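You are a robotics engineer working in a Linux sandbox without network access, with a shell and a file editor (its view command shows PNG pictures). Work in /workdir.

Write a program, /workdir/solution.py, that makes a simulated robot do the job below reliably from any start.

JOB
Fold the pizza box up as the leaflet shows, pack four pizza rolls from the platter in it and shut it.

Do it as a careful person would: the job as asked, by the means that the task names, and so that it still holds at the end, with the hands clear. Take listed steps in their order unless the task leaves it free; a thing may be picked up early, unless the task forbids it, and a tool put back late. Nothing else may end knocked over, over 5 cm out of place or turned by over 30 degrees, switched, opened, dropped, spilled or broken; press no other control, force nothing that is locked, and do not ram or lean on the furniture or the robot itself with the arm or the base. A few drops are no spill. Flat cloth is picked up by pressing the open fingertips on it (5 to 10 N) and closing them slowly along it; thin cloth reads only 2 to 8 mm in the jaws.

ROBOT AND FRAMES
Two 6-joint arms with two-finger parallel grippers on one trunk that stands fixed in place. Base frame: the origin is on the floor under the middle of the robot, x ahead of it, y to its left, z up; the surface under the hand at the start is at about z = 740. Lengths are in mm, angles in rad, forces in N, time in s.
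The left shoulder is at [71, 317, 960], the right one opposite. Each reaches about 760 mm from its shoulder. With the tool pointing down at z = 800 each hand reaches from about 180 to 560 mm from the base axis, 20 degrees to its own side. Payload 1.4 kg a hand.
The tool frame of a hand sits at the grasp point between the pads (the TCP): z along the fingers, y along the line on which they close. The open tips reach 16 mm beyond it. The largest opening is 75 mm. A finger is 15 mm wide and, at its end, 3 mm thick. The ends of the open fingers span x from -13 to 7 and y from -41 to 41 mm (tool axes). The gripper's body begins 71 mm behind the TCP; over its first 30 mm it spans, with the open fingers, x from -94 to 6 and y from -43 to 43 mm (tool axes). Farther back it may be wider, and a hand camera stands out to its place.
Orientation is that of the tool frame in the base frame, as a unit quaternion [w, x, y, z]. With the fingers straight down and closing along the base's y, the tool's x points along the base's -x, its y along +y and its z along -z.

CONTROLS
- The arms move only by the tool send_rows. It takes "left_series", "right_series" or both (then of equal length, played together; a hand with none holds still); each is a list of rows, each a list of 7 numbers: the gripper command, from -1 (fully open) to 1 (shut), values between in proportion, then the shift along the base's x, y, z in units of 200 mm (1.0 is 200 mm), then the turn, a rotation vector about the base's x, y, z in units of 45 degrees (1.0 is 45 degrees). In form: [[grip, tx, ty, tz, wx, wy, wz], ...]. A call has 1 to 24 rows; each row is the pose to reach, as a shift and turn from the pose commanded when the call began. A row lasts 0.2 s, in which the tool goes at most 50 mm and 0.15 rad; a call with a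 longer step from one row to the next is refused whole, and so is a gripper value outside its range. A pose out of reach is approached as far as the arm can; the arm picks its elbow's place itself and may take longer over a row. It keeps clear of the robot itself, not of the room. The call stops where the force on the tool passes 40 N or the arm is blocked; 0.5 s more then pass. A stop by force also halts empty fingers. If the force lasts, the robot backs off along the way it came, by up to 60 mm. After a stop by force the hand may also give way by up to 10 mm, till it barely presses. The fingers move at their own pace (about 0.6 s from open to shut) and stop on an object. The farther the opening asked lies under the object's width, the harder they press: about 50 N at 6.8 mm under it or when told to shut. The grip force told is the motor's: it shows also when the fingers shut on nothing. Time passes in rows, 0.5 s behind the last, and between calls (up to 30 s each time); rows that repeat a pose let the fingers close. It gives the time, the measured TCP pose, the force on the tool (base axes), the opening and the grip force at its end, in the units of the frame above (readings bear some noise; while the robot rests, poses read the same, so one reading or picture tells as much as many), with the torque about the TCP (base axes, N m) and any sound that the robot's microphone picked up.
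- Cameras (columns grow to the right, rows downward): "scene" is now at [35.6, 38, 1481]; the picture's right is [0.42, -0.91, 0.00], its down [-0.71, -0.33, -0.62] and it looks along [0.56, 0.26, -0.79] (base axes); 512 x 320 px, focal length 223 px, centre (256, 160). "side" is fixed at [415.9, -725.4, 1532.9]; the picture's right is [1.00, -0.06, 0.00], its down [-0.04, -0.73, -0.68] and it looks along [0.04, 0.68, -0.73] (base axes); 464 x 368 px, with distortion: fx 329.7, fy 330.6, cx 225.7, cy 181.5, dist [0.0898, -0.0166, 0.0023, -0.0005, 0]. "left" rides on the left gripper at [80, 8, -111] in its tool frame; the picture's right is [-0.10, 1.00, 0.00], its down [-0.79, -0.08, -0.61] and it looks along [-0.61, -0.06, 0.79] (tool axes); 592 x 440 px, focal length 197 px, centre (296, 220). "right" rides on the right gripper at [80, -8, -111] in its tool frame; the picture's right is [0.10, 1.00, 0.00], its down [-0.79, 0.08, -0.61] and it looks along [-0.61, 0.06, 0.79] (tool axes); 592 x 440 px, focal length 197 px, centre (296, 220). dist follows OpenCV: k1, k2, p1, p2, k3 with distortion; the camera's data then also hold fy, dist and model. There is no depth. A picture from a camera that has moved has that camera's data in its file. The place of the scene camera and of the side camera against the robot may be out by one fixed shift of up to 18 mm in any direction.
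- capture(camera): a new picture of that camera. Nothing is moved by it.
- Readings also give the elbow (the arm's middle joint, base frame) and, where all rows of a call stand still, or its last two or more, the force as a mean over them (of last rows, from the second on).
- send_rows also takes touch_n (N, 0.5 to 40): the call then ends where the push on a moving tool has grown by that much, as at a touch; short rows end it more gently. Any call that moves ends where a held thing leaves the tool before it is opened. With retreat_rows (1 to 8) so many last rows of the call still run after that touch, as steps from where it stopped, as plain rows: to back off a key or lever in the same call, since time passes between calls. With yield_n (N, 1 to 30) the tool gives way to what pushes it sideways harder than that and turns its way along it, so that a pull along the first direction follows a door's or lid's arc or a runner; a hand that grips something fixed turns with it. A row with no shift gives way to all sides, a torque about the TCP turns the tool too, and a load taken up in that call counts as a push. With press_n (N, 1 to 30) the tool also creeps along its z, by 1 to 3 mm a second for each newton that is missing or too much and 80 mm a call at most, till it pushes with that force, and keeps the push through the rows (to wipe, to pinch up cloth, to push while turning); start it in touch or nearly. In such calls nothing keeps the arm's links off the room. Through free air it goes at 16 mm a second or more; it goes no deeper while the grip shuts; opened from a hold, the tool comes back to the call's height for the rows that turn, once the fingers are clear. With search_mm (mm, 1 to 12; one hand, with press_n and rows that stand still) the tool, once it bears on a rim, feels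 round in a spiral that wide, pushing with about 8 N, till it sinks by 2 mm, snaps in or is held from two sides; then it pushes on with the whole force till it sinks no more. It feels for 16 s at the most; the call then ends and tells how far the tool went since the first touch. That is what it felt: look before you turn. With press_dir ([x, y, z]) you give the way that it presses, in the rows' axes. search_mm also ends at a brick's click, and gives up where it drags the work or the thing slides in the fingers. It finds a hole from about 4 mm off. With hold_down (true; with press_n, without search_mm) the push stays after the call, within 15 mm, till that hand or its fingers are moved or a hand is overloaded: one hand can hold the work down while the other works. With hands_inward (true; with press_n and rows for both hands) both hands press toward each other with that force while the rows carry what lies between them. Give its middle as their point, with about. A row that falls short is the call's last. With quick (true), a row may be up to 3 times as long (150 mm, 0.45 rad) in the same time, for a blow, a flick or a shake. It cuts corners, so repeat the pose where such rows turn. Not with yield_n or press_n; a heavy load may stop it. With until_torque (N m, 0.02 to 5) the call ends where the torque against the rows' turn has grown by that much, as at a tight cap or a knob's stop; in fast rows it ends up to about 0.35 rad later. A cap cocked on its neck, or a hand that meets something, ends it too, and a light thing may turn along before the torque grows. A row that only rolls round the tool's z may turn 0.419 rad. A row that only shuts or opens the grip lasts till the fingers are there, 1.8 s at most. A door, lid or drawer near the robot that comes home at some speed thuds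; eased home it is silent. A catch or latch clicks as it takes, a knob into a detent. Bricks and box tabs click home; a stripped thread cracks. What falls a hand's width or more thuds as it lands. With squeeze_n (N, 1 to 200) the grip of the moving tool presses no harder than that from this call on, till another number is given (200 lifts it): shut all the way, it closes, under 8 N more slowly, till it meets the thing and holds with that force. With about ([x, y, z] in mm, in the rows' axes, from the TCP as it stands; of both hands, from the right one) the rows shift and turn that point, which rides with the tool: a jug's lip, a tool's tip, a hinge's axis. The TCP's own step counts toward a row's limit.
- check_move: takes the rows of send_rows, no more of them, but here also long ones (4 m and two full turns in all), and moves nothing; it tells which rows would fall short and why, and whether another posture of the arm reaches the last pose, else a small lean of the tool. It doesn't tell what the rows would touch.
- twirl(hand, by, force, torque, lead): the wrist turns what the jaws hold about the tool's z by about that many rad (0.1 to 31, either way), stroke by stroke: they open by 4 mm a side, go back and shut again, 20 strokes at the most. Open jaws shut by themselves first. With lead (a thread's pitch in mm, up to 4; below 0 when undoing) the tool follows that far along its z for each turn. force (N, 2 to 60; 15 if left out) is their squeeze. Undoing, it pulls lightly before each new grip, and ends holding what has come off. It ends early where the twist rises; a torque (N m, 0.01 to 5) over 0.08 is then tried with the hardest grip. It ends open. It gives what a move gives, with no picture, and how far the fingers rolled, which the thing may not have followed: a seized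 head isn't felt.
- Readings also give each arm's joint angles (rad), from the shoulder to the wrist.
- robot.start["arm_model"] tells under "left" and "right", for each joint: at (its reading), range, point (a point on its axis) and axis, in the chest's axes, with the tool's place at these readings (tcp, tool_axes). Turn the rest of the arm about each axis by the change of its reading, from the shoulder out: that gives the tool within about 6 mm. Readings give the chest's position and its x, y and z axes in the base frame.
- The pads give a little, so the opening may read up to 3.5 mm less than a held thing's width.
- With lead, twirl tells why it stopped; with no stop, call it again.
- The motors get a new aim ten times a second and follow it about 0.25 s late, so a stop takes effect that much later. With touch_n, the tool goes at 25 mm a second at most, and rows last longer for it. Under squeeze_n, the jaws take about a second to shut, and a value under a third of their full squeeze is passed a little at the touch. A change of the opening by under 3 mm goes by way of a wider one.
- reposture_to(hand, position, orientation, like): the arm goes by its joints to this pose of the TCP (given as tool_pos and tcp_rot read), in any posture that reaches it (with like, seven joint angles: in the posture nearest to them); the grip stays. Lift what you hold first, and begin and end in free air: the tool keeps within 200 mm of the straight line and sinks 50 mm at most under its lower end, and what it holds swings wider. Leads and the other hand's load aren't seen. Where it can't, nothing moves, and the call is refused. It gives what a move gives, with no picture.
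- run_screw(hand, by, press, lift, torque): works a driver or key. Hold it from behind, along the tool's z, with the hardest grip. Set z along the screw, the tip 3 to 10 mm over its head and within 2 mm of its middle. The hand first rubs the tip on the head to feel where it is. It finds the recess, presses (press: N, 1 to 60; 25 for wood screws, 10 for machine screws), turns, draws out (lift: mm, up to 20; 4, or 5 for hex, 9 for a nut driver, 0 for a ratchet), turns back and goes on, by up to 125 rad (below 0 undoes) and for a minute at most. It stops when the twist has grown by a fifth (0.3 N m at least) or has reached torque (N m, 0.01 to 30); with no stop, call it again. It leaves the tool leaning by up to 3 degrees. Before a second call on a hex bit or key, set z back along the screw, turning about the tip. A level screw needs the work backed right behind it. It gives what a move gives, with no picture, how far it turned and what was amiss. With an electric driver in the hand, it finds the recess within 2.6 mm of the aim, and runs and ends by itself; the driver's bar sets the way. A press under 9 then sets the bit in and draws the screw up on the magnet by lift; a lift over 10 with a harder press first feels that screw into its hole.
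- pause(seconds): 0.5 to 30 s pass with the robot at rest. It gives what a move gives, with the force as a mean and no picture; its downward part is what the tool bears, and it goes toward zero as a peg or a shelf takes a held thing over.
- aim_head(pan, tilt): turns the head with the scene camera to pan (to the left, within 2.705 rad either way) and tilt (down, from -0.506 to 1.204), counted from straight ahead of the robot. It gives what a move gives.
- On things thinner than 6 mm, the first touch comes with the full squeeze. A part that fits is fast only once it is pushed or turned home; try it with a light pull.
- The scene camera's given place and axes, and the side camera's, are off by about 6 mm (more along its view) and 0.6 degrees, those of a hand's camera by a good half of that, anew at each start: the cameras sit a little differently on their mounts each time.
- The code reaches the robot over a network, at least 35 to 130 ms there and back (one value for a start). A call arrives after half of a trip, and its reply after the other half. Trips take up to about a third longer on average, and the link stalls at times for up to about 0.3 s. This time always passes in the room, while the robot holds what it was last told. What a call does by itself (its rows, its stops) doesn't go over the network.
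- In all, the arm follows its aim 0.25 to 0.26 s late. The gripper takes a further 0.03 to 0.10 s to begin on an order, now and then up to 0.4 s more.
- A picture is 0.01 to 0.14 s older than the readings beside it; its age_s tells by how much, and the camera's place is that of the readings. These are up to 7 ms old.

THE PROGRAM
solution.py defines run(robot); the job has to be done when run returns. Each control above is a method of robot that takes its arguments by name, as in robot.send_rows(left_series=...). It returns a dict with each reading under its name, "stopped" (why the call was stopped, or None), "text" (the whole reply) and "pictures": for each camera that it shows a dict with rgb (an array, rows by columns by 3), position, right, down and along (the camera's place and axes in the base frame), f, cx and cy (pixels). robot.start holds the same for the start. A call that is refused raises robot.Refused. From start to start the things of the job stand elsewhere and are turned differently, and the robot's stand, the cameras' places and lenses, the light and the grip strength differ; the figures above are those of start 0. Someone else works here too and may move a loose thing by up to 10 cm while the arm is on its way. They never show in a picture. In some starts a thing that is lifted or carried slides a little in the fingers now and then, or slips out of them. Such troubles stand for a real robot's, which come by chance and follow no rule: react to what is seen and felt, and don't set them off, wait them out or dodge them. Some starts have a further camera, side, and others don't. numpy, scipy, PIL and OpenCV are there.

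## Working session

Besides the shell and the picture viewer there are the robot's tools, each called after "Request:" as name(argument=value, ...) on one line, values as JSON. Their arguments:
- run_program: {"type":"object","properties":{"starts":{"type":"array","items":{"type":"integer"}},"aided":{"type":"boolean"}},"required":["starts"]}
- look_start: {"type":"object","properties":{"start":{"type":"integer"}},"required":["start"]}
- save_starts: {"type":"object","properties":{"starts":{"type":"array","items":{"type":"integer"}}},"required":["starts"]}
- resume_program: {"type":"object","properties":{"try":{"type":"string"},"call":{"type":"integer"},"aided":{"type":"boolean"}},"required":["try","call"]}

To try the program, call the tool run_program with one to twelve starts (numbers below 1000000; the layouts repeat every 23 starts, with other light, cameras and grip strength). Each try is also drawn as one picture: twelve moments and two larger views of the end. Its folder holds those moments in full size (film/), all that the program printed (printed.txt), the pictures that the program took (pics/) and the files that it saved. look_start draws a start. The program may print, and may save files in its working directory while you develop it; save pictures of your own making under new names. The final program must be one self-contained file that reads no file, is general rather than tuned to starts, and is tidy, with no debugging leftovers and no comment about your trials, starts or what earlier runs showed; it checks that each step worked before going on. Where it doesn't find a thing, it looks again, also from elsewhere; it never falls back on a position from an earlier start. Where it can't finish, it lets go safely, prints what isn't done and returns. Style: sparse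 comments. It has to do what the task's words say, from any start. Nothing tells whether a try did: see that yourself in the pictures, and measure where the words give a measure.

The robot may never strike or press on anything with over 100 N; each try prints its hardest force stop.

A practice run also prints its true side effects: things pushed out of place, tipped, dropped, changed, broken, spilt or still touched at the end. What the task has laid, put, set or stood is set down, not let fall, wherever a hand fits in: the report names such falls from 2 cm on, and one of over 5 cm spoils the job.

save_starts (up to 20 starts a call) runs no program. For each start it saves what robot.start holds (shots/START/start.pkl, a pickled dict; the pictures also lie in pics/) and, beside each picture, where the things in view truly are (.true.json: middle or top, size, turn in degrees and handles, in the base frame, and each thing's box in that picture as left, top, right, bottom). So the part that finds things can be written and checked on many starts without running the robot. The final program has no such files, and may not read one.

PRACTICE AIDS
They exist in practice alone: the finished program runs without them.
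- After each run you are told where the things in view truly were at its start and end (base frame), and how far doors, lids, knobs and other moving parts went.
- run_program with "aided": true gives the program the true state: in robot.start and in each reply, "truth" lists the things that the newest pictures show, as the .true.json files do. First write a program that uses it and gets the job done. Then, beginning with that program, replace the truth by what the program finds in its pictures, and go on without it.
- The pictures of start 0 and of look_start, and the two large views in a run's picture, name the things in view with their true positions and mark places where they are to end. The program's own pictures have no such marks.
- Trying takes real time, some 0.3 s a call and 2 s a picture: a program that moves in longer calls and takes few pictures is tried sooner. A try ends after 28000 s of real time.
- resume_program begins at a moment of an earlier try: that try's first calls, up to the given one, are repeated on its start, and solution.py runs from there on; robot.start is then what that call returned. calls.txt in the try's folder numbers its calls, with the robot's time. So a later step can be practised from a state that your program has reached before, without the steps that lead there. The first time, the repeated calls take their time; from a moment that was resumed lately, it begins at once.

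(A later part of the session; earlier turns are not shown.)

```bash
cd /workdir; sed -n '/^194 /,/^247 /p' runs/070_start38/trace.txt | cut -c1-220
```

```text
194 t306.8 travel:943<roll_front<front l7 [225.3  -4.4  44.7] g0.0/38 F[-2. -2. -2.] box[ 400 -195  742],-1,0 fFE=83 fS=75 nFE=84 nS=72 
195 t311.1 travel:943<approach<roll_front r18 [-60.   96.7  72.5] g30.0/0 F[-1. -4. -0.] box[ 400 -195  742],-1,0 fBE=86 fFE=83 nBE=84 nFE=84 nS=72 
196 capture {'camera': 'right'} look:1067<approach<roll_front 
  look 35 r look:1067<approach<roll_front [204] n216 s0.90 hand[ 1.7 -0.7  1.1] box[ 0.1  1.4 -0.1]  
197 t312.3 exact:870<grip<roll_front r2 [-58.5  95.6  26.7] g30.0/0 F[-1.  0.  2.] box[ 400 -195  742],-1,0 fBE=86 fFE=83 nBE=84 nFE=84 nS=72 
198 t313.1 exact:870<grip<roll_front r1 [-61.  101.9  26.5] g30.0/0 F[ 1. -1.  0.] box[ 400 -195  742],-1,0 fBE=86 fFE=83 nBE=84 nFE=84 nS=72 
199 t313.9 exact:870<grip<roll_front r1 [-59.9 100.8  27.6] g30.0/0 F[-0.  2.  2.] box[ 400 -195  742],-1,0 fBE=86 fFE=83 nBE=84 nFE=84 nS=72 
200 t315.0 grip:1181<roll_front<front r1 [-60.2  99.3  28.4] g2.2/50 F[ 1. -1.  0.] box[ 400 -196  742],-2,0 fBE=86 fFE=83 nBE=84 nFE=84 nS=74 
201 t315.8 grip:1182<roll_front<front r1 [-60.2  99.3  28.4] g2.2/50 F[ 0.  0. -0.] box[ 399 -196  742],-2,0 fBE=86 fFE=83 nBE=84 nFE=84 nS=74 
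202 capture {'camera': 'left'} roll_front:1554<front 
  look 36 l roll_front:1554<front [203] n216 s0.90 hand[1.4 0.5 1. ] box[-1.  -0.1 -0.1]  
203 t317.0 roll_front:1557<front r2 [-65.5  98.3  34.4] g2.2/50 F[ 2. -1. -0.] box[ 399 -197  756],-1,8 BW=6 fBE=86 fFE=83 nBE=84 nFE=84 nS=74 
204 t317.8 exact:870<roll_front<front l1 [218.9  -2.9  14.3] g0.0/38 F[3. 2. 4.] box[ 399 -197  756],-1,8 BW=6 fBE=86 fFE=83 nBE=84 nFE=84 nS=74 
205 t318.6 exact:870<roll_front<front l1 [216.2  -6.2  16.5] g0.0/39 F[ 1. -0. -2.] box[ 399 -198  756],-1,8 BW=6 fBE=86 fFE=83 nBE=84 nFE=84 nS=74 
206 t319.8 roll_front:1559<front l3 [185.8  -7.5  15.6] g0.0/39 F[1. 1. 1.] box[ 399 -198  756],-1,8 BW=6 fBE=86 fFE=83 nBE=84 nFE=84 nS=74 
207 t320.7 roll_front:1560<front r2 [-60.8  98.   28.2] g2.2/50 F[-4.  6.  5.] box[ 400 -198  743],-2,1 FW=9 IW=4 fBE=86 fFE=83 nBE=84 nFE=84 nS=74 WT=5 
208 t321.5 follow:883<roll_front<front l1 [186.8  -8.1  12. ] g0.0/39 F[3. 3. 2.] box[ 401 -198  742],-2,0 FW=8 IW=4 fBE=86 fFE=83 nBE=84 nFE=84 nS=74 WT=4 
209 t322.5 follow:883<roll_front<front l2 [183.4  -8.7  18.6] g0.0/39 F[ 3. -1. -2.] box[ 401 -199  742],-2,0 FW=10 IW=5 fBE=86 fFE=83 nBE=84 nFE=84 nS=74 WT=6 
210 t323.7 follow:883<roll_front<front l3 [171.6  -8.   45.2] g0.0/39 F[ 4. -2. -2.] box[ 401 -199  743],-2,1 FW=23 IW=8 fBE=86 fFE=83 nBE=84 nFE=84 nS=74 WT=9 
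211 t324.5 follow:883<roll_front<front l1 [169.8  -8.4  46.1] g0.0/39 F[ 4. -1. -1.] box[ 401 -199  742],-2,0 FW=25 IW=8 fBE=86 fFE=83 nBE=84 nFE=84 nS=74 WT=10 
212 t325.4 follow:883<roll_front<front l2 [155.2  -8.2  62.5] g0.0/39 F[ 4.  0. -0.] box[ 401 -200  741],-2,0 FW=37 IW=9 fBE=86 fFE=83 nBE=84 nFE=84 nS=73 WT=10 
213 t326.2 follow:883<roll_front<front l1 [155.8  -7.7  63. ] g0.0/38 F[ 2. -3. -2.] box[ 401 -200  742],-2,0 FW=37 IW=8 fBE=86 fFE=83 nBE=84 nFE=84 nS=74 WT=9 
214 t327.2 follow:883<roll_front<front l2 [143.   -0.7  67.3] g0.0/39 F[ 2. -3. -1.] box[ 401 -200  742],-2,0 FW=47 IW=7 fBE=86 fFE=83 nBE=84 nFE=84 nS=74 WT=8 
215 t328.0 follow:883<roll_front<front l1 [141.9  -0.7  69.5] g0.0/39 F[-1. -4. -4.] box[ 401 -200  743],-2,1 FW=49 IW=6 fBE=86 fFE=83 nBE=84 nFE=84 nS=74 WT=8 
216 t329.3 follow:883<roll_front<front l3 [120.3  -4.5  84.9] g0.0/39 F[-1. -4. -3.] box[ 402 -201  742],-3,0 FW=66 IW=6 fBE=86 fFE=83 nBE=84 nFE=84 nS=73 WT=7 
217 t330.1 follow:883<roll_front<front l1 [120.6  -5.1  84.8] g0.0/38 F[ 1.  0. -2.] box[ 402 -201  742],-3,0 FW=67 IW=6 fBE=86 fFE=83 nBE=84 nFE=84 nS=73 WT=7 
218 t331.0 follow:883<roll_front<front l2 [100.6 -10.4  98.7] g0.0/38 F[5. 3. 1.] box[ 403 -201  742],-3,0 FW=80 IW=6 fBE=86 fFE=86 fS=74 nBE=84 nFE=86 nS=73 WT=6 
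219 t331.8 follow:883<roll_front<front l1 [100.   -9.7  89.6] g0.0/39 F[ 2.  2. -4.] box[ 403 -201  742],-3,0 FW=81 IW=6 fBE=86 fFE=87 fS=74 nBE=84 nFE=86 nS=73 WT=6 
220 t332.8 follow:883<roll_front<front l2 [85.2 -7.2 86.2] g0.0/39 F[4. 2. 2.] box[ 403 -201  742],-3,0 FW=91 IW=5 fBE=86 fFE=92 fS=74 nBE=84 nFE=92 nS=73 WT=6 
221 t334.0 follow:883<roll_front<front l3 [84.7 -8.9 64.1] g51.1/0 F[2. 0. 3.] box[ 403 -203  741],-4,0 FW=96 IW=9 fBE=86 fFE=113 fS=73 nBE=84 nFE=111 nS=73 WT=11 
222 t334.8 follow:883<roll_front<front l1 [86.2 -9.1 63.8] g51.4/0 F[ 1. -1.  1.] box[ 403 -203  741],-4,0 FW=96 IW=8 fBE=86 fFE=112 fS=73 nBE=84 nFE=111 nS=73 WT=10 
223 t335.5 follow:883<roll_front<front l1 [88.9 -9.1 61.3] g51.4/1 F[ 0. -1.  1.] box[ 403 -203  741],-4,0 FW=95 IW=8 fBE=86 fFE=110 fS=73 nBE=84 nFE=110 nS=73 WT=9 
224 t336.5 follow:883<roll_front<front l2 [87.  -8.9 58.4] g50.4/1 F[ 3. -0.  3.] box[ 403 -204  741],-4,0 FW=97 IW=11 fBE=86 fFE=116 fS=72 nBE=84 nFE=117 nS=73 WT=13 
225 t337.3 follow:883<roll_front<front l1 [85.9 -8.9 57.9] g50.4/0 F[3. 0. 1.] box[ 403 -204  741],-4,0 FW=98 IW=11 fBE=86 fFE=119 fS=71 nBE=84 nFE=123 nS=73 WT=13 
226 t338.0 follow:883<roll_front<front l1 [86.3 -8.9 56.3] g50.4/1 F[3. 1. 7.] box[ 403 -204  741],-4,0 FW=98 IW=11 fBE=86 fFE=120 fS=71 nBE=84 nFE=126 nS=73 WT=13 
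227 t339.0 follow:883<roll_front<front l2 [77.4 -8.7 52.6] g43.8/1 F[ 0. -1.  6.] box[ 403 -204  741],-4,0 FW=102 IW=12 fFE=136 fS=69 nBE=84 nFE=147 nS=73 WT=27 
228 t339.8 follow:883<roll_front<front l1 [77.2 -8.7 51.7] g43.9/2 F[ 1. -1.  8.] box[ 403 -204  741],-4,0 FW=102 IW=12 fFE=136 fS=68 nBE=84 nFE=147 nS=73 WT=29 
229 t340.6 follow:883<roll_front<front l1 [77.7 -8.9 51.4] g43.9/2 F[1. 1. 8.] box[ 403 -204  741],-4,0 FW=102 IW=12 fFE=135 fS=68 nBE=84 nFE=147 nS=73 WT=30 
230 t341.6 follow:883<roll_front<front l2 [74.8 -9.7 47.4] g37.3/2 F[ 1.  1. 10.] box[ 403 -204  741],-4,0 FW=102 IW=12 fFE=135 fS=68 nBE=84 nFE=146 nS=73 WT=48 
231 t342.5 follow:883<roll_front<front l2 [75.8 -9.7 45.8] g37.4/3 F[ 3.  3. 12.] box[ 403 -204  741],-4,0 FW=102 IW=12 fFE=137 fS=69 nBE=84 nFE=146 nS=73 WT=50 
232 t343.5 follow:883<roll_front<front l2 [76.4 -9.1 44.8] g37.4/3 F[-0. -0. 11.] box[ 403 -204  741],-4,0 FW=102 IW=11 fFE=138 fS=70 nBE=84 nFE=146 nS=73 WT=52 
233 t344.5 follow:883<roll_front<front l2 [74.3 -8.7 46.4] g30.0/3 F[ 2.  5. 18.] box[ 403 -204  741],-4,0 FW=102 IW=10 fBE=86 fFE=142 fS=72 nBE=84 nFE=147 nS=73 WT=56 
234 t345.3 follow:883<roll_front<front l1 [73.6 -9.4 46.6] g29.9/3 F[ 4.  6. 18.] box[ 403 -204  741],-4,0 FW=102 IW=10 fBE=86 fFE=143 fS=72 nBE=84 nFE=147 nS=73 WT=57 
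235 t346.3 follow:883<roll_front<front l2 [ 72.7 -10.8  47.2] g29.8/1 F[ 3.  5. 17.] box[ 403 -204  741],-4,0 FW=102 IW=10 fBE=86 fFE=144 fS=73 nBE=84 nFE=147 nS=73 WT=58 
236 t347.4 follow:883<roll_front<front l3 [ 72.1 -12.5  51.1] g19.9/0 F[ 4.  6. 18.] box[ 404 -204  741],-4,0 FW=102 IW=7 fBE=86 fFE=147 fS=73 nBE=84 nFE=148 nS=73 WT=61 
237 t348.2 follow:883<roll_front<front l1 [ 71.6 -13.   50.9] g19.8/0 F[-1.  5. 21.] box[ 404 -204  741],-4,0 FW=102 IW=7 fBE=86 fFE=148 fS=73 nBE=84 nFE=148 nS=73 WT=61 
238 t349.0 follow:883<roll_front<front l1 [ 71.8 -13.   50.7] g19.8/0 F[ 2.  7. 20.] box[ 404 -204  741],-4,0 FW=102 IW=7 fBE=86 fFE=148 fS=73 nBE=84 nFE=148 nS=73 WT=62 
239 t350.1 follow:883<roll_front<front l2 [ 72.7 -12.7  48.8] g19.8/1 F[-0.  6. 25.] box[ 404 -204  741],-4,0 FW=102 IW=7 fBE=86 fFE=148 fS=73 nBE=84 nFE=148 nS=73 WT=62 
240 t350.9 follow:883<roll_front<front l1 [ 72.3 -13.1  49.3] g19.8/0 F[ 2.  9. 24.] box[ 404 -204  741],-4,0 FW=102 IW=7 fBE=86 fFE=148 fS=73 nBE=84 nFE=148 nS=73 WT=62 
241 t351.6 follow:883<roll_front<front l1 [ 72.3 -13.   49.4] g19.9/1 F[ 2.  7. 24.] box[ 404 -204  741],-4,0 FW=102 IW=7 fBE=86 fFE=148 fS=73 nBE=84 nFE=149 nS=73 WT=63 
242 t352.8 seat:1578<roll_front<front l2 [ 68.6 -13.   49.3] g12.0/0 F[ 0.  8. 23.] box[ 404 -204  741],-4,0 FW=102 IW=7 fBE=86 fFE=149 fS=73 nBE=84 nFE=149 nS=73 WT=63 
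243 t354.0 seat:1579<roll_front<front l2 [ 64.4 -13.8  49.7] g0.0/6 F[ 1.  7. 23.] box[ 404 -204  741],-4,0 FW=102 IW=5 fBE=86 fFE=149 fS=74 nBE=84 nFE=149 nS=73 WT=65 
244 t355.4 seat:1586<roll_front<front l4 [ 74.8 -17.5  61.8] g29.8/0 F[11.  7.  2.] box[ 405 -204  741],-4,0 FW=100 IW=4 fBE=86 fFE=135 fS=72 nBE=84 nFE=137 nS=73 WT=55 
245 t356.3 seat:1587<roll_front<front l2 [ 70.2 -16.9 113.3] g30.0/0 F[ 0. -1. -2.] box[ 405 -204  741],-4,0 FW=59 fFE=87 fS=70 nBE=84 nFE=87 nS=73 WT=36 
246 t357.1 roll_front:1568<front r1 [-62.4 101.9  28.2] g30.2/0 F[ 1. -0. -1.] box[ 405 -204  741],-4,0 FW=59 fFE=86 fS=70 nBE=84 nFE=87 nS=73 WT=36 
247 t358.1 roll_front:1569<front r2 [-63.5 101.7  76.6] g30.2/0 F[ 1.  0. -3.] box[ 405 -204  741],-4,0 FW=59 fBE=86 fFE=86 fS=70 nBE=84 nFE=87 nS=73 WT=36 
```

```bash
cd /workdir; grep -h -A4 "^squeeze" runs/0[3-5]*/out.txt | cut -c1-170 | grep -v "look\|^--" | head -70; echo; grep -n "squeeze" runs/070_start38/trace.txt runs/070_start26/trace.txt | cut -c1-220
```

```text
squeeze nS (0, 0) d 40 end 20.3
rolled t52.0 r[  3.1 -41.7   1.1] ph121 g55.9/0 F[-1.  1. 22.] box[ 395 -201  741],1,0 nS=91
shut t54.4 r[  3.2 -34.4   0.8] ph123 g19.6/5 F[ 2. -4. 21.] box[ 394 -201  741],1,0 nS=136
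held t58.0 r[  3.1 -34.2   0.7] ph123 g19.5/4 F[ 2. -0. 21.] box[ 394 -201  741],1,0 nS=136
squeeze nS (0, 0) d 40 end 20.3
rolled t53.6 r[  2.2 -44.4   2. ] ph121 g55.9/0 F[ 1.  2. 23.] box[ 389 -204  741],2,0 nS=94
shut t55.9 r[  1.9 -40.5   3.1] ph122 g20.7/7 F[ 1.  5. 20.] box[ 390 -204  741],2,0 nS=140
held t59.5 r[  2.  -41.4   2.2] ph122 g20.7/7 F[ 1.  5. 19.] box[ 390 -204  741],2,0 nS=143
squeeze nS (0, 0) d 40 end 15.6
rolled t69.2 r[  2.8 -43.9   2. ] ph120 g42.9/0 F[ 0.  7. 22.] box[ 390 -204  741],2,0 nS=109
shut t71.0 r[  2.1 -37.1   4.9] ph122 g15.2/8 F[-1. 10. 20.] box[ 393 -206  741],0,0 nS=140
held t74.6 r[  2.  -37.8   4.3] ph122 g15.2/7 F[ 0.  8. 20.] box[ 393 -206  741],0,0 nS=143
MARK nS 54
squeeze nW (-10, 1) d 31 end 15.6
rolled t443.2 r[-12.1 -35.5   0.4] ph121 g61.4/0 F[-2. -2. 19.] box[ 471 -133  744],-10,1 nW=23
shut t446.0 r[-11.1 -36.1  -0.7] ph120 g12.6/0 F[-1.  8. 20.] box[ 471 -133  744],-10,1 nW=23
held t449.6 r[-11.  -36.2  -0.6] ph120 g12.6/0 F[-1.  7. 20.] box[ 471 -133  744],-10,1 nW=23
squeeze FL (0, 1) d 40 end 20.3
rolled t502.3 r[ -1.  -43.2   1.1] ph121 g44.4/0 F[-2.  2. 22.] box[ 470 -132  744],-9,1 FL=107
shut t503.9 r[ -1.1 -44.2   0.1] ph120 g17.8/0 F[ 2.  6. 23.] box[ 470 -132  744],-9,1 FL=158
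held t507.5 r[ -1.1 -44.1   0.1] ph120 g17.8/0 F[ 2.  6. 25.] box[ 470 -132  744],-9,1 FL=158
squeeze nW (20, 0) d 40 end 18.7
rolled t563.8 r[ 23.8 -42.9  -0.8] ph120 g51.1/0 F[ 1.  6. 23.] box[ 444 -199  742],5,0 nW=94
shut t565.9 r[ 24.4 -43.6  -1.4] ph119 g16.3/0 F[ 1.  8. 23.] box[ 444 -199  742],5,0 nW=158
held t569.4 r[ 24.4 -43.8  -1.4] ph119 g16.3/0 F[ 0.  8. 23.] box[ 444 -199  742],5,0 nW=158
squeeze nS (0, 0) d 40 end 21.9
rolled t84.9 r[  2.1 -43.1   2.2] ph120 g41.4/0 F[ 0.  6. 22.] box[ 392 -205  741],0,0 nS=110
shut t86.2 r[  1.3 -41.8   2.6] ph121 g21.1/7 F[ 0.  6. 19.] box[ 395 -207  741],0,0 nS=138
held t96.8 r[  1.2 -42.    2.6] ph121 g20.7/5 F[-1.  6. 21.] box[ 395 -207  741],0,0 nS=140
HOLD 10 83.5 0.3
squeeze nS (0, 0) d 40 end 21.9
rolled t106.6 r[  3.7 -44.6   2.2] ph120 g41.4/0 F[-1.  7. 22.] box[ 395 -206  741],0,0 nS=112
shut t108.0 r[  2.7 -42.7   2.6] ph122 g22.2/7 F[-2. 10. 19.] box[ 397 -207  741],-1,0 nS=139
held t138.6 r[  3.  -43.7   2.6] ph121 g21.8/5 F[ 0.  5. 20.] box[ 398 -207  741],-1,0 nS=141
HOLD 30 83.5 -0.1
squeeze nS (0, 0) d 40 end 21.9
rolled t148.2 r[  2.2 -44.4   2.3] ph121 g40.7/0 F[-0.  8. 24.] box[ 398 -207  741],-1,0 nS=112
shut t149.7 r[  2.1 -43.5   2.3] ph121 g20.7/3 F[ 2.  2. 19.] box[ 404 -209  741],-3,0 nS=137
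held t180.2 r[  2.  -44.7   2.4] ph121 g20.7/2 F[-0.  6. 20.] box[ 405 -209  741],-3,0 nS=137
squeeze nW (-10, 0) d 40 end 18.7
rolled t429.9 r[ -6.7 -43.7   0.2] ph121 g51.4/0 F[ 0.  6. 22.] box[ 434 -190  742],-4,0 nW=95
shut t431.9 r[ -6.2 -44.7  -0.5] ph121 g15.9/0 F[ 0.  5. 19.] box[ 435 -190  742],-4,0 nW=159
held t435.5 r[ -6.  -44.7  -0.5] ph121 g15.9/0 F[ 0.  7. 20.] box[ 435 -190  742],-4,0 nW=159
pinch FL (0, 1) N21 sq13 phi86 a0.4 87.5 [-20.2  -0.2] g66.6/0 F[-2. 21.] | 87.3 [-19.5  -0.2] g58.8/9 F[ 2. 20.] | g43.3 a38.2 => 18.3
squeeze FL (0, 1) d 40 end 18.7
rolled t483.7 r[ -0.1 -44.7   1.1] ph119 g45.5/0 F[-0.  3. 21.] box[ 438 -189  742],-5,0 FL=108
shut t485.5 r[ -0.4 -45.6   0.9] ph120 g15.5/0 F[-2.  5. 22.] box[ 438 -189  741],-5,0 FL=163
held t489.1 r[ -0.3 -45.6   0.8] ph120 g15.5/0 F[ 1.  6. 22.] box[ 438 -189  741],-5,0 FL=163
MARK wings 343
squeeze fW (-10, 1) d 40 end 18.7
rolled t399.7 r[-11.1 -46.1   1.1] ph121 g43.3/0 F[-2.  1. 18.] box[ 414 -194  742],-5,0 fW=107
   > 401.8 ['stopped in row 5 (right hand): the arm was blocked (hand on something outside); the commanded pose is now the measured one']
shut t401.8 r[ -8.4 -24.   14. ] ph127 g17.8/1 F[-1.  0. -0.] box[ 412 -192  742],-6,0 fW=109
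held t405.4 r[ -8.6 -25.2  13.1] ph127 g17.8/1 F[ 0.  1. -0.] box[ 412 -192  742],-6,0 fW=111
squeeze nW (20, 0) d 40 end 18.7
rolled t499.2 r[ 22.4 -40.    0. ] ph121 g52.9/0 F[ 1.  7. 23.] box[ 431 -197  742],-2,0 nW=88
shut t501.2 r[ 22.5 -39.9  -0.7] ph121 g17.0/0 F[ 1. 10. 23.] box[ 431 -197  742],-2,0 nW=154
held t504.8 r[ 22.4 -40.1  -0.6] ph121 g17.0/0 F[ 0.  7. 22.] box[ 431 -197  742],-2,0 nW=153
pinch FL (0, 1) N21 sq13 phi86 a0.6 87.4 [-22.7   0.3] g67.0/0 F[ 2. 20.] | 87.0 [-21.    0.1] g60.7/9 F[ 1. 21.] | g37.7 a35.5 => 20.4

runs/070_start38/trace.txt:129:111 t170.4 travel:943<approach<squeeze r3 [ 0.9 89.  65.7] g74.9/0 F[-2.  3.  0.] box[ 413 -199  741],-1,0 fS=74 nS=62 
runs/070_start38/trace.txt:130:112 capture {'camera': 'right'} look:1067<approach<squeeze 
runs/070_start38/trace.txt:131:  look 19 r look:1067<approach<squeeze [164] n181 s0.85 hand[0.1 0.6 0.3] box[-0.  -1.3 -0.1] fS:79/74 
runs/070_start38/trace.txt:132:113 t171.6 exact:870<squeeze<fold r2 [-0.1 87.7 16.8] g74.9/0 F[-0.  2.  2.] box[ 413 -199  741],-1,0 fS=74 nS=62 
runs/070_start38/trace.txt:133:114 t173.0 squeeze:1381<fold<sides r4 [ 0.7 87.7  5.5] g74.6/0 F[-1.  3. 14.] box[ 413 -199  741],-1,0 fS=74 nS=62 
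runs/070_start38/trace.txt:134:115 t174.8 squeeze:1382<fold<sides r6 [ 1.  73.4 17.3] g58.2/0 F[-1.  7. 13.] box[ 412 -198  741],-1,0 fS=74 nS=90 
runs/070_start38/trace.txt:135:116 t177.2 squeeze:1383<fold<sides r9 [ 1.5 66.1  7.4] g17.2/5 F[ 2. -3. 11.] box[ 414 -199  741],-1,0 fS=74 nS=135 
runs/070_start38/trace.txt:136:117 t178.2 squeeze:1383<fold<sides r2 [ 1.5 66.5  7.3] g17.2/5 F[ 1.  1. 12.] box[ 414 -199  741],-1,0 fS=74 nS=135 
runs/070_start38/trace.txt:137:118 t180.2 squeeze:1387<fold<sides r7 [-0.2 91.7 12.4] g69.5/0 F[ 1. -3. -1.] box[ 416 -200  741],-2,0 fS=74 nS=72 
runs/070_start38/trace.txt:138:119 t181.2 squeeze:1389<fold<sides r2 [-1.4 83.5 64.3] g69.8/0 F[ 2. -5. -1.] box[ 416 -200  741],-2,0 fS=74 nS=72 
runs/070_start38/trace.txt:139:120 capture {'camera': 'right'} look:1067<squeeze<fold 
runs/070_start38/trace.txt:140:  look 20 r look:1067<squeeze<fold [84, 134, 84, 131, 48, 109] n158 s0.77 hand[-0.9 -0.2 -0.5] box[ 2.3 -0.4 -0.2] nS:72/72 fS:79/74 
runs/070_start26/trace.txt:134:114 t174.4 travel:943<approach<squeeze r2 [ 0.3 89.9 66.3] g75.0/0 F[0. 1. 0.] box[ 400 -199  741],0,0 fBE=-4 fFE=-4 fS=77 nS=68 
runs/070_start26/trace.txt:135:115 capture {'camera': 'right'} look:1067<approach<squeeze 
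runs/070_start26/trace.txt:136:  look 21 r look:1067<approach<squeeze [134, 125, 129] n162 s0.74 hand[0.3 0.8 0.4] box[-0.1 -0.1 -0.1]  
runs/070_start26/trace.txt:137:116 t176.6 exact:870<squeeze<fold r2 [ 0.8 87.7 17.7] g75.0/0 F[-1.  4.  3.] box[ 400 -199  741],0,0 fBE=-4 fFE=-4 fS=77 nS=68 
runs/070_start26/trace.txt:138:117 t178.0 squeeze:1381<fold<sides r4 [ 1.8 88.9  5.5] g74.8/0 F[-0.  3. 12.] box[ 400 -199  741],0,0 fBE=-4 fFE=-4 fS=77 nS=68 
runs/070_start26/trace.txt:139:118 t180.4 squeeze:1382<fold<sides r6 [ 1.9 73.5 16. ] g54.6/0 F[-0.  4. 11.] box[ 399 -199  741],0,0 fBE=-4 fFE=-4 fS=77 nS=94 
runs/070_start26/trace.txt:140:119 t182.6 squeeze:1383<fold<sides r8 [ 2.2 66.3  6.2] g16.7/2 F[ 1.  6. 13.] box[ 407 -199  741],-1,0 fBE=-4 fFE=-4 fS=77 nS=125 
runs/070_start26/trace.txt:141:120 t183.6 squeeze:1383<fold<sides r2 [ 2.3 66.2  6.2] g16.7/2 F[ 1.  5. 12.] box[ 407 -199  741],-1,0 fBE=-4 fFE=-4 fS=77 nS=125 
runs/070_start26/trace.txt:142:121 t185.9 squeeze:1387<fold<sides r8 [ 1.5 94.4 12. ] g69.7/0 F[ 0. -1.  1.] box[ 408 -201  741],-1,0 fBE=-4 fFE=-4 fS=77 nS=71 
runs/070_start26/trace.txt:143:122 t186.9 squeeze:1389<fold<sides r2 [ 0.6 87.  64.7] g69.9/0 F[ 0. -1. -1.] box[ 409 -201  741],-1,0 fBE=-4 fFE=-4 fS=77 nS=71 
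runs/070_start26/trace.txt:144:123 capture {'camera': 'right'} look:1067<squeeze<fold 
runs/070_start26/trace.txt:145:  look 22 r look:1067<squeeze<fold [52, 126, 77, 122, 58, 129] n155 s0.74 hand[-0.1  0.   0.2] box[ 7.   0.4 -0.4] nS:71/71 
```

```bash
cd /workdir; for r in 070_start24 070_start40 070_start30 070_start33; do echo == $r; dev/o $r | cut -c1-170 | grep -v "  look" | head -32; done
```

```text
== 070_start24
MARK find 0 t0 box[354 -84 741],1,0 
MARK sides 16 t30 box[354 -84 741],1,0 
 27 t51 pinch fS 86  | box[353 -84 742],1,0 fS=8
 41 t74 crimp fS True | box[357 -84 742],2,0 fS=73
 51 t103 shift  | box[ 417 -187  742],0,0 fS=73
 65 t120 pinch nS 86  | box[ 415 -188  742],0,0 fS=73 nS=4
 75 t133 pinch nS 85.2  | box[ 420 -189  741],0,0 fS=72 nS=15
 90 t152 crimp nS True | box[ 418 -184  742],1,0 fS=72 nS=68
 100 t166 squeeze nS  | box[ 420 -183  742],1,0 fS=72 nS=72
MARK ears 100 t166 box[ 420 -183  742],1,0 fS=72 nS=72
 127 t214 ear nFE  | box[ 417 -183  742],0,0 fS=72 nFE=83 nS=72
 138 t228 ear fFE  | box[ 417 -183  742],0,0 fS=59 nFE=83 nS=72
 149 t240 ear fFE  | box[ 417 -183  742],0,0 fS=57 nFE=83 nS=72
 160 t250 ear fFE  | box[ 417 -183  742],0,0 fS=57 nFE=83 nS=72
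 170 t260 ear fFE  | box[ 417 -183  742],0,0 fS=57 nFE=83 nS=72
While trying to turn the ears in: an ear does not stay in.
   at 170 turn_in:1498<ears:1514<attempt:1843
 195 t310 ear fFE  | box[ 418 -181  742],0,0 fS=57 nFE=83 nS=72
 204 t319 ear fFE  | box[ 418 -181  742],0,0 fS=57 nFE=83 nS=72
 213 t329 ear fFE  | box[ 418 -181  742],0,0 fS=57 nFE=83 nS=72
 223 t339 ear fFE  | box[ 418 -181  742],0,0 fS=57 nFE=83 nS=72
While trying to turn the ears in: an ear does not stay in.
   at 223 turn_in:1498<ears:1514<attempt:1843
 245 t384 ear fFE  | box[ 418 -179  741],0,0 fS=57 nFE=83 nS=72
 254 t394 ear fFE  | box[ 418 -179  741],0,0 fS=57 nFE=83 nS=72
 263 t403 ear fFE  | box[ 418 -179  741],0,0 fS=57 nFE=83 nS=72
 272 t412 ear fFE  | box[ 418 -179  741],0,0 fS=57 nFE=83 nS=72
While trying to turn the ears in: an ear does not stay in.
   at 272 turn_in:1498<ears:1514<attempt:1843
 291 t444 shift  | box[ 411 -188  741],1,0 fS=57 nFE=83 nS=72
 307 t470 ear fFE  | box[ 411 -188  742],1,0 fS=57 nFE=83 nS=72
 316 t479 ear fFE  | box[ 411 -188  742],1,0 fS=57 nFE=83 nS=72
== 070_start40
MARK find 0 t0 box[ 504 -207  741],-26,0 
MARK sides 15 t28 box[ 504 -207  741],-26,0 
 28 t50 pinch nS 86  | box[ 503 -207  741],-26,0 nS=5
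 39 t62 pinch nS 85.2  | box[ 507 -209  741],-26,0 nS=16
 53 t81 crimp nS True | box[ 515 -214  741],-27,0 nS=57
 62 t100 shift  | box[ 403 -201  742],-1,0 nS=57
 74 t117 pinch fS 86  | box[ 405 -200  742],-1,0 fS=8 nS=57
   > 82 126.1 pinch:1288<fold<sides r ['stopped in row 5 (right hand): the arm was blocked (hand on something outside); the commanded pose is now the measured one']
 85 t128 pinch fS 85.2  | box[ 390 -202  741],1,0 fS=17 nS=56
 98 t142 pinch fS 86.8  | box[ 379 -203  742],2,0 fS=19 nS=56
 111 t159 crimp fS True | box[ 381 -200  741],2,0 fBE=-3 fFE=-3 fS=77 nS=56
 124 t179 squeeze nS  | box[ 401 -203  741],-1,0 fBE=-3 fFE=-3 fS=76 nS=60
MARK ears 124 t179 box[ 401 -203  741],-1,0 fBE=-3 fFE=-3 fS=76 nS=60
 148 t216 ear nFE  | box[ 400 -203  742],-1,0 fFE=-2 fS=76 nS=47
 159 t225 ear nFE  | box[ 402 -203  742],-1,0 fFE=-2 fS=76 nS=47
 169 t234 ear nFE  | box[ 401 -203  742],-1,0 fFE=-2 fS=76 nS=47
 178 t241 ear nFE  | box[ 400 -203  742],-1,0 fFE=-2 fS=76 nS=47
While trying to turn the ears in: an ear does not stay in.
   at 178 turn_in:1498<ears:1514<attempt:1843
While trying to turn the ears in: the place is out of reach.
   at 195 choose:967<approach:975<ear:1479<turn_in:1497<ears:1514<attempt:1843
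While trying to turn the ears in: the place is out of reach.
   at 208 choose:967<approach:975<ear:1479<turn_in:1497<ears:1514<attempt:1843
While trying to turn the ears in: the place is out of reach.
   at 221 choose:967<approach:975<ear:1479<turn_in:1497<ears:1514<attempt:1843
EXIT
END 221 339.4 box[ 400 -203  742],-1,0 fBE=-3 fFE=-2 fS=76 nS=47
== 070_start30
MARK find 0 t0 box[ 534 -105  741],-7,0 
MARK sides 15 t28 box[ 534 -105  741],-7,0 
 26 t49 pinch nS 86  | box[ 534 -106  741],-7,0 nS=5
While trying to fold the sides up: the place is out of reach.
   at 26 choose:967<approach:975<pinch:1272<fold:1435<sides:1448<attempt:1843
 44 t84 pinch nS 86  | box[ 538 -107  741],-7,0 nS=19
 61 t112 crimp nS True | box[ 553 -111  741],-8,0 nS=46
 70 t131 shift  | box[ 404 -186  741],0,0 nS=46
 83 t147 pinch fS 86  | box[ 403 -185  742],0,0 nS=46
 96 t162 pinch fS 85.2  | box[ 399 -185  741],1,0 fS=11 nS=46
   > 104 172.5 pinch:1289<fold<sides r ['stopped in row 2 (right hand): the arm was blocked (hand on something outside); the commanded pose is now the measured one']
 107 t175 pinch fS 86.8  | box[ 384 -188  741],2,0 fS=22 nS=46
 123 t196 crimp fS True | box[ 389 -187  742],3,0 fBE=-3 fFE=-3 fS=77 nS=45
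 138 t220 squeeze nS  | box[ 425 -189  742],0,0 fBE=-3 fS=77 nS=36
 153 t243 crimp nS True | box[ 429 -191  741],-1,0 fBE=-3 fFE=-3 fS=77 nS=63
 164 t259 squeeze nS  | box[ 437 -193  741],-2,0 fBE=-3 fFE=-3 fS=76 nS=69
MARK ears 164 t259 box[ 437 -193  741],-2,0 fBE=-3 fFE=-3 fS=76 nS=69
 173 t272 shift  | box[ 400 -192  741],0,0 fBE=-3 fS=76 nS=69
 198 t315 ear nFE  | box[ 394 -192  742],-1,0 fFE=-3 fS=76 nFE=84 nS=69
 210 t336 ear fFE  | box[ 402 -193  742],1,0 fBE=-3 fFE=81 fS=78 nFE=84 nS=69
 222 t357 ear fBE  | box[ 404 -194  742],2,0 fBE=85 fFE=81 fS=78 nFE=84
 231 t370 ear nBE  | box[ 404 -194  742],2,0 fFE=81 nFE=84 nS=63
 241 t380 ear nBE  | box[ 404 -194  742],2,0 fFE=81 nFE=84 nS=60
 250 t388 ear nBE  | box[ 404 -194  742],2,0 fFE=81 nFE=84 nS=60
 260 t397 ear nBE  | box[ 403 -194  742],1,0 fFE=81 nFE=84 nS=60
While trying to turn the ears in: an ear does not stay in.
   at 260 turn_in:1498<ears:1514<attempt:1843
 288 t452 ear nBE  | box[ 406 -194  741],2,0 fBE=85 fFE=81 nBE=83 nFE=84 nS=69
MARK front 290 t457 box[ 405 -193  742],3,0 fBE=85 fFE=81 fS=78 nBE=83 nFE=84 nS=69
   > 332 503.0 follow:883<roll_front<front l ['stopped in row 2 (left hand): the arm was blocked; the commanded pose is now the measured one']
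 342 t514 seat False | box[ 420 -199  741],2,0 FW=60 IW=8 fFE=146 fS=60 nBE=85 nFE=145 nS=59 WT=158
While trying to lock the front wall: the inner wall did not come down.
== 070_start33
MARK find 0 t0 box[ 496 -164  741],9,0 
MARK sides 15 t27 box[ 496 -164  741],9,0 
 22 t48 drag  | box[ 471 -175  742],8,0 
 31 t63 drag  | box[ 460 -181  742],7,0 
 38 t76 drag  | box[ 458 -181  742],7,0 
 45 t90 drag  | box[ 453 -181  742],7,0 
 52 t104 drag  | box[ 453 -182  742],7,0 
While trying to fold the sides up: the place is out of reach.
   at 52 choose:967<approach:975<pinch:1272<fold:1435<sides:1452<attempt:1843
 65 t131 drag  | box[ 450 -182  741],7,0 
 71 t143 drag  | box[ 448 -183  742],7,0 
 77 t154 drag  | box[ 444 -183  741],7,0 
 84 t167 drag  | box[ 442 -184  742],8,0 
 91 t179 drag  | box[ 441 -184  741],8,0 
   > 101 199.8 pinch:1288<fold<sides r ['stopped in row 5 (right hand): the arm was blocked (hand on something outside); the commanded pose is now the measured one']
 104 t202 pinch fS 86  | box[ 441 -184  741],8,0 fS=4
   > 113 213.9 pinch:1288<fold<sides r ['stopped in row 5 (right hand): the arm was blocked (hand on something outside); the commanded pose is now the measured one']
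 116 t217 pinch fS 85.2  | box[ 433 -183  741],7,0 fS=12
While trying to fold the sides up: the place is out of reach.
   at 116 choose:967<approach:975<crimp:1319<fold:1438<sides:1452<attempt:1843
 130 t245 drag  | box[ 433 -183  741],7,0 fS=12
 137 t257 drag  | box[ 432 -183  741],7,0 fS=12
 144 t269 drag  | box[ 432 -183  741],7,0 fS=12
 151 t281 drag  | box[ 431 -184  741],7,0 fS=12
 158 t294 drag  | box[ 431 -184  741],7,0 fS=12
While trying to fold the sides up: the place is out of reach.
   at 158 choose:967<approach:975<pinch:1272<fold:1435<sides:1452<attempt:1843
 171 t323 drag  | box[ 431 -184  742],7,0 fS=12
 180 t337 drag  | box[ 430 -184  741],7,0 fS=12
 187 t349 drag  | box[ 430 -184  741],7,0 fS=12
 194 t362 drag  | box[ 429 -185  741],7,0 fS=12
 201 t374 drag  | box[ 429 -185  741],7,0 fS=12
```

```bash
cd /workdir; grep -h "crimp:" runs/070_start{26,38,24,40,30}/trace.txt | grep -v "look\|approach" | cut -c1-150 | awk '{$3=""; print}' | head -60; grep -h -A6 "^crimp" runs/0[3-4]*/out.txt | grep "^held\|^  look\|^crimp" | cut -c1-150 | head -50
```

```text
46 t73.0  r2 [ 1.8 121.5 8.5] g4.5/60 F[-2. 4. 5.] box[ 489 -276 741],-43,0 nS=10
47 t77.0  r17 [-1.1 69.5 45.9] g3.5/60 F[-2. 3. 7.] box[ 499 -290 741],-43,0 nS=80
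48 t78.5  r4 [-1. 69.4 46. ] g3.5/60 F[-1. 1. 7.] box[ 499 -290 741],-43,0 nS=80
49 t81.1  r10 [-1.3 96.8 32.2] g2.5/60 F[2. 0. 3.] box[ 499 -290 741],-43,0 nS=42
95 t142.6  r2 [ -2.1 -104.7 34.9] g2.1/60 F[-1. 5. 12.] box[ 399 -198 741],-1,0 fS=79 nS=41
96 t146.4  r16 [ -1.1 -69.5 24.8] g3.2/60 F[ 1. -1. 6.] box[ 402 -199 742],0,0 fBE=-6 fFE=-6 fS=140 nS=40
97 t147.9  r4 [ -0.6 -68.2 23.4] g2.4/60 F[-2. -3. 8.] box[ 403 -199 743],0,1 fBE=-16 fFE=-16 fS=144 nS=40
98 t150.7  r10 [ 1.4 -101.1 38.2] g2.0/60 F[-3. 9. 4.] box[ 402 -196 741],0,0 fBE=-4 fFE=-4 fS=86 nS=40
107 t162.7  r2 [ 4.2 97.7 25.4] g2.1/61 F[-1. 3. 14.] box[ 402 -193 741],0,0 fBE=-4 fFE=-4 fS=77 nS=79
108 t166.5  r16 [ 0.9 69.7 21.8] g2.0/60 F[ 1. -0. 2.] box[ 407 -197 742],0,0 fBE=-4 fFE=-4 fS=77 nS=128
109 t167.9  r4 [ 1. 69.7 21.9] g2.0/60 F[0. 1. 1.] box[ 407 -197 742],0,0 fBE=-4 fFE=-4 fS=77 nS=128
110 t170.3  r9 [-0.9 97.1 27.7] g2.0/59 F[-0. -3. 0.] box[ 400 -199 741],0,0 fBE=-4 fFE=-4 fS=77 nS=83
52 t83.3  r2 [ 0.6 -109.9 28.5] g7.5/50 F[-1. 1. 14.] box[ 348 -206 741],22,0 fS=57
53 t87.3  r16 [ 0.1 -69. 24.3] g2.1/50 F[ 1. -2. 5.] box[ 355 -201 742],22,0 fBE=-3 fFE=-3 fS=138
54 t88.7  r4 [ 0.1 -69.1 24.3] g2.1/50 F[ 0. -0. 2.] box[ 355 -201 742],22,0 fBE=-5 fFE=-5 fS=138
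55 t91.1  r9 [ -1.3 -101.3 37.8] g2.0/50 F[0. 6. 2.] box[ 359 -203 741],22,0 fS=85
104 t158.1  r2 [ 1.6 92.8 26.6] g2.3/50 F[-1. 3. 17.] box[ 424 -195 741],-2,0 fS=74 nS=66
105 t161.8  r16 [-1.9 71.3 28.4] g2.2/50 F[-2. 3. 2.] box[ 417 -195 742],-1,0 fS=74 nS=118
106 t163.2  r4 [-1.7 71.2 28.4] g2.2/50 F[-0. 2. 1.] box[ 417 -195 742],-1,0 fS=74 nS=118
107 t165.6  r9 [-4.2 99.4 30.2] g2.1/50 F[ 2. -1. 2.] box[ 413 -199 742],-1,0 fS=74 nS=73
35 t63.9  r2 [ -43.9 -124.2 17.1] g11.4/50 F[ 0. -2. 6.] box[348 -84 741],1,0 fS=29
36 t67.8  r16 [-43.8 -66.4 30.3] g2.1/50 F[ 1. -1. 6.] box[358 -84 742],2,0 fS=135
37 t69.2  r4 [-44.2 -66.6 30.4] g2.1/50 F[1. 0. 3.] box[358 -84 742],2,0 fS=135
38 t71.6  r9 [ -43.5 -103.8 43.1] g1.8/50 F[-3. 6. 3.] box[361 -83 742],2,0 fS=85
84 t142.1  r2 [ 5.6 104.4 16. ] g12.9/50 F[-3. 6. 16.] box[ 439 -183 741],0,0 fS=72 nS=34
85 t145.8  r15 [ 2.6 65.9 30.3] g2.1/50 F[0. 4. 2.] box[ 422 -182 742],2,0 fS=72 nS=126
86 t147.2  r4 [ 2.5 65.8 30.2] g2.1/50 F[1. 2. 2.] box[ 422 -182 742],2,0 fS=72 nS=126
87 t149.7  r9 [ 2.4 98. 38.2] g2.1/51 F[-4. -1. 8.] box[ 418 -184 741],1,0 fS=72 nS=83
47 t71.6  r2 [ 2.6 106.2 24.5] g2.1/59 F[-4. 4. 10.] box[ 513 -214 741],-27,0 nS=47
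48 t75.6  r17 [ 1.2 70.7 34.6] g2.1/59 F[-4. 7. 5.] box[ 515 -214 741],-26,0 nS=108
49 t76.9  r4 [ 1.6 70.9 34.8] g1.9/59 F[-1. 1. 5.] box[ 515 -214 741],-26,0 nS=108
50 t79.5  r10 [ 1.8 98.3 31.6] g1.9/59 F[ 3. -0. 3.] box[ 515 -214 741],-27,0 nS=61
105 t149.6  r2 [ -1.5 -100.2 33.3] g2.1/59 F[ 0. 0. 12.] box[ 379 -203 741],2,0 fS=78 nS=56
106 t153.5  r16 [ -0.8 -66.3 24.3] g3.0/60 F[-1. -2. 8.] box[ 382 -204 743],2,1 fBE=-6 fFE=-6 fS=140 nS=56
107 t154.9  r4 [ -0.9 -66. 23.4] g2.3/59 F[-0. 0. 4.] box[ 383 -203 744],2,1 fBE=-15 fFE=-15 fS=144 nS=56
108 t157.4  r10 [ 0.7 -96.4 36.6] g1.9/60 F[-3. 9. 1.] box[ 382 -200 742],2,0 fBE=-3 fFE=-3 fS=84 nS=56
55 t102.9  r2 [ 5.3 103. 23.7] g2.4/55 F[1. 1. 7.] box[ 549 -109 741],-9,0 nS=48
56 t105.8  r11 [ 2.4 80.7 33.7] g2.1/54 F[-4. 5. 5.] box[ 551 -111 741],-8,0 nS=89
57 t107.2  r4 [ 2.4 80.2 34. ] g2.1/55 F[-2. 2. 4.] box[ 551 -111 742],-8,0 nS=89
58 t109.8  r9 [ 2.7 99.2 26.7] g2.1/55 F[-0. 1. 4.] box[ 551 -111 741],-8,0 nS=52
117 t186.3  r2 [ -2. -103. 33.4] g2.1/55 F[ 1. 1. 12.] box[ 385 -188 741],2,0 fS=77 nS=46
118 t190.2  r16 [ -1.1 -73.5 23.2] g3.1/55 F[ 1. -2. 6.] box[ 393 -189 742],2,0 fBE=-6 fFE=-6 fS=140 nS=46
119 t191.6  r4 [ -1. -72.2 20.9] g2.4/54 F[ 1. -0. 4.] box[ 393 -189 742],2,0 fBE=-16 fFE=-15 fS=144 nS=46
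120 t194.3  r10 [ 0.5 -104.7 36.5] g1.8/55 F[-1. 2. 4.] box[ 395 -187 741],2,0 fBE=-3 fFE=-3 fS=85 nS=45
147 t233.9  r2 [ 5.8 100.3 24.4] g2.1/55 F[-1. 0. 4.] box[ 430 -186 742],-1,1 fBE=-3 fFE=-3 fS=77 nS=60
148 t236.8  r11 [ 2.6 73.7 24.8] g2.1/55 F[-1. 7. 3.] box[ 430 -188 742],0,0 fBE=-3 fFE=-3 fS=77 nS=118
149 t238.3  r4 [ 2.4 73.6 24.9] g2.1/55 F[1. 2. 1.] box[ 430 -188 741],0,0 fBE=-3 fFE=-3 fS=77 nS=118
150 t240.9  r10 [ 0.7 98.1 26.4] g2.1/55 F[ 1. -1. 2.] box[ 429 -191 741],-1,0 fBE=-3 fFE=-3 fS=77 nS=68
crimp nS (0, 0, 75) l 15 g 26
held t44.4 r[  1.4 -32.1   6.7] ph99 g22.9/0 F[0. 0. 4.] box[ 444 -206  741],-4,0 nS=74
  look 8 r [-39, -55, 28, 42, 40, 179, 54, 59] (198, 0.93, 13.0) hand [-2.   0.9  0.4] box [26.2 -6.6 -1.5] nS:60/59
crimp fS (0, 0, 84) l 22 g 29
held t155.4 r[  8.6 -17.2   9. ] ph106 g29.5/0 F[ 0.  0. 10.] box[ 387 -221  741],2,0 fS=24
  look 20 r [156, 113, 146, 134, 144, 118, 135, 128, 149, 113, 134, 124] (191, 0.75, 12.0) hand [1.7 0.5 1. ] box [-19.3  -4.6   1.3] fS:43/24
crimp nS (0, 0, 75, 120) l 15 g 26
held t39.5 r[ -2.  -22.3  32.7] ph118 g1.9/52 F[1. 0. 2.] box[ 399 -198  741],2,0 nS=118
  look 8 r [136, 220, 223] (238, 0.89, 0.5) hand [0.3 0.2 0. ] box [ 1.  -4.4 -0.5] nS:66/62
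  look 9 r [167, 159, 149] (191, 0.8, 0.8) hand [0.1 0.4 0.4] box [-0.  -0.5 -0.1] nS:66/62
crimp fS (0, 1, 84, 147) l 13 g 35
held t160.2 r[  0.4 -26.8  24.6] ph148 g2.2/52 F[0. 0. 5.] box[ 400 -195  743],-1,1 fS=145
  look 24 r [14, 43, 49, 18, 38, 46, 20, 36, 50] (121, 0.48, 0.4) hand [ 1.  -0.6 -1.4] box [ 6.6 -0.1  0.6] fS:84/82 fBE:-0/-5 fFE:0/-5
crimp nS (0, 0, 84, 120) l 14 g 36
held t41.2 r[ -4.3 -21.   33.1] ph118 g1.9/52 F[0. 0. 2.] box[ 394 -201  741],3,0 nS=118
held t59.5 r[  2.  -41.4   2.2] ph122 g20.7/7 F[ 1.  5. 19.] box[ 390 -204  741],2,0 nS=143
crimp fS (0, 1, 84, 147) l 15 g 36
held t130.3 r[ -1.  -25.5  24.8] ph149 g2.6/53 F[0. 1. 4.] box[ 388 -192  742],1,0 fS=144
  look 20 r [67, 121, 126, 68, 115, 122, 61, 112, 80] (161, 0.7, 1.0) hand [ 0.2 -0.5  0.1] box [-0.6 -0.2  1.7] fS:82/82 fBE:-0/-5 fFE:0/-5
  look 21 r [150, 152] (171, 0.87, 0.3) hand [-1.4 -1.2 -0.6] box [-0.6 -1.  -0.1] fFE:0/-5
crimp fW (-10, 0, 84, 147) l 18 g 22
held t370.3 r[ -9.7 -17.7  14.6] ph148 g2.2/52 F[-1.  1.  2.] box[ 464 -133  744],-11,1 fW=148
crimp nW (-10, 1, 65, 120) l 18 g 16
held t428.4 r[-9.1 -5.2 11.5] ph120 g0.0/34 F[0. 2. 0.] box[ 475 -131  744],-8,1 nW=22
held t449.6 r[-11.  -36.2  -0.6] ph120 g12.6/0 F[-1.  7. 20.] box[ 471 -133  744],-10,1 nW=23
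crimp FL (0, 1, 65, 141) l 15 g 17
held t489.0 r[ -5.7 -17.9  23.2] ph143 g1.9/52 F[3. 0. 6.] box[ 467 -132  744],-8,1 FL=143
  look 60 r [144, 177, 176, 143, 167, 176, 129, 163, 156] (211, 0.77, 7.7) hand [-0.4 -0.4 -0.7] box [-1.1 -4.6  0.4] FL:77/81 nW:94/23 nFE:82/84
  look 61 r [129, 130, 117] (161, 0.76, 1.8) hand [ 0.9  1.9 -1.9] box [ 2.8  1.3 -0.1] FL:78/81 nW:94/23 nFE:82/84
crimp fW (-10, 1, 84, 147) l 14 g 30
crimp fW (-10, 1, 84, 147) l 13 g 30
crimp fW (-10, 1, 84, 147) l 18 g 30
crimp fW (-10, 1, 84, 147) l 18 g 26
crimp nW (20, 0, 84, 120) l 18 g 26
held t550.9 r[ 15.5 -15.1  21.9] ph118 g2.2/52 F[-0.  2.  0.] box[ 454 -198  743],4,1 nW=117
  look 70 r [171, 174] (190, 0.86, 0.5) hand [ 0.2 -0.2  0.2] box [ 0.1 -3.5  0.1] nW:67/66 fBE:90/84 nS:85/83 fS:80/74
  look 71 r [156, 151, 139] (173, 0.84, 1.2) hand [-0.1  0.7 -0.3] box [-0.1  0.2  0.2] fBE:90/84 nS:85/83 fS:80/74
crimp FL (35, 1, 84, 141) l 13 g 30
held t608.6 r[ 34.6 -19.3  20. ] ph142 g1.9/52 F[-0.  0.  2.] box[ 446 -197  742],5,0 FL=142
  look 76 r [231, 247] (271, 0.85, 0.5) hand [ 0.4 -0.1  0. ] box [ 2.7 -1.8 -0. ] FL:82/81 nW:88/91 fBE:90/84 fS:80/74
```

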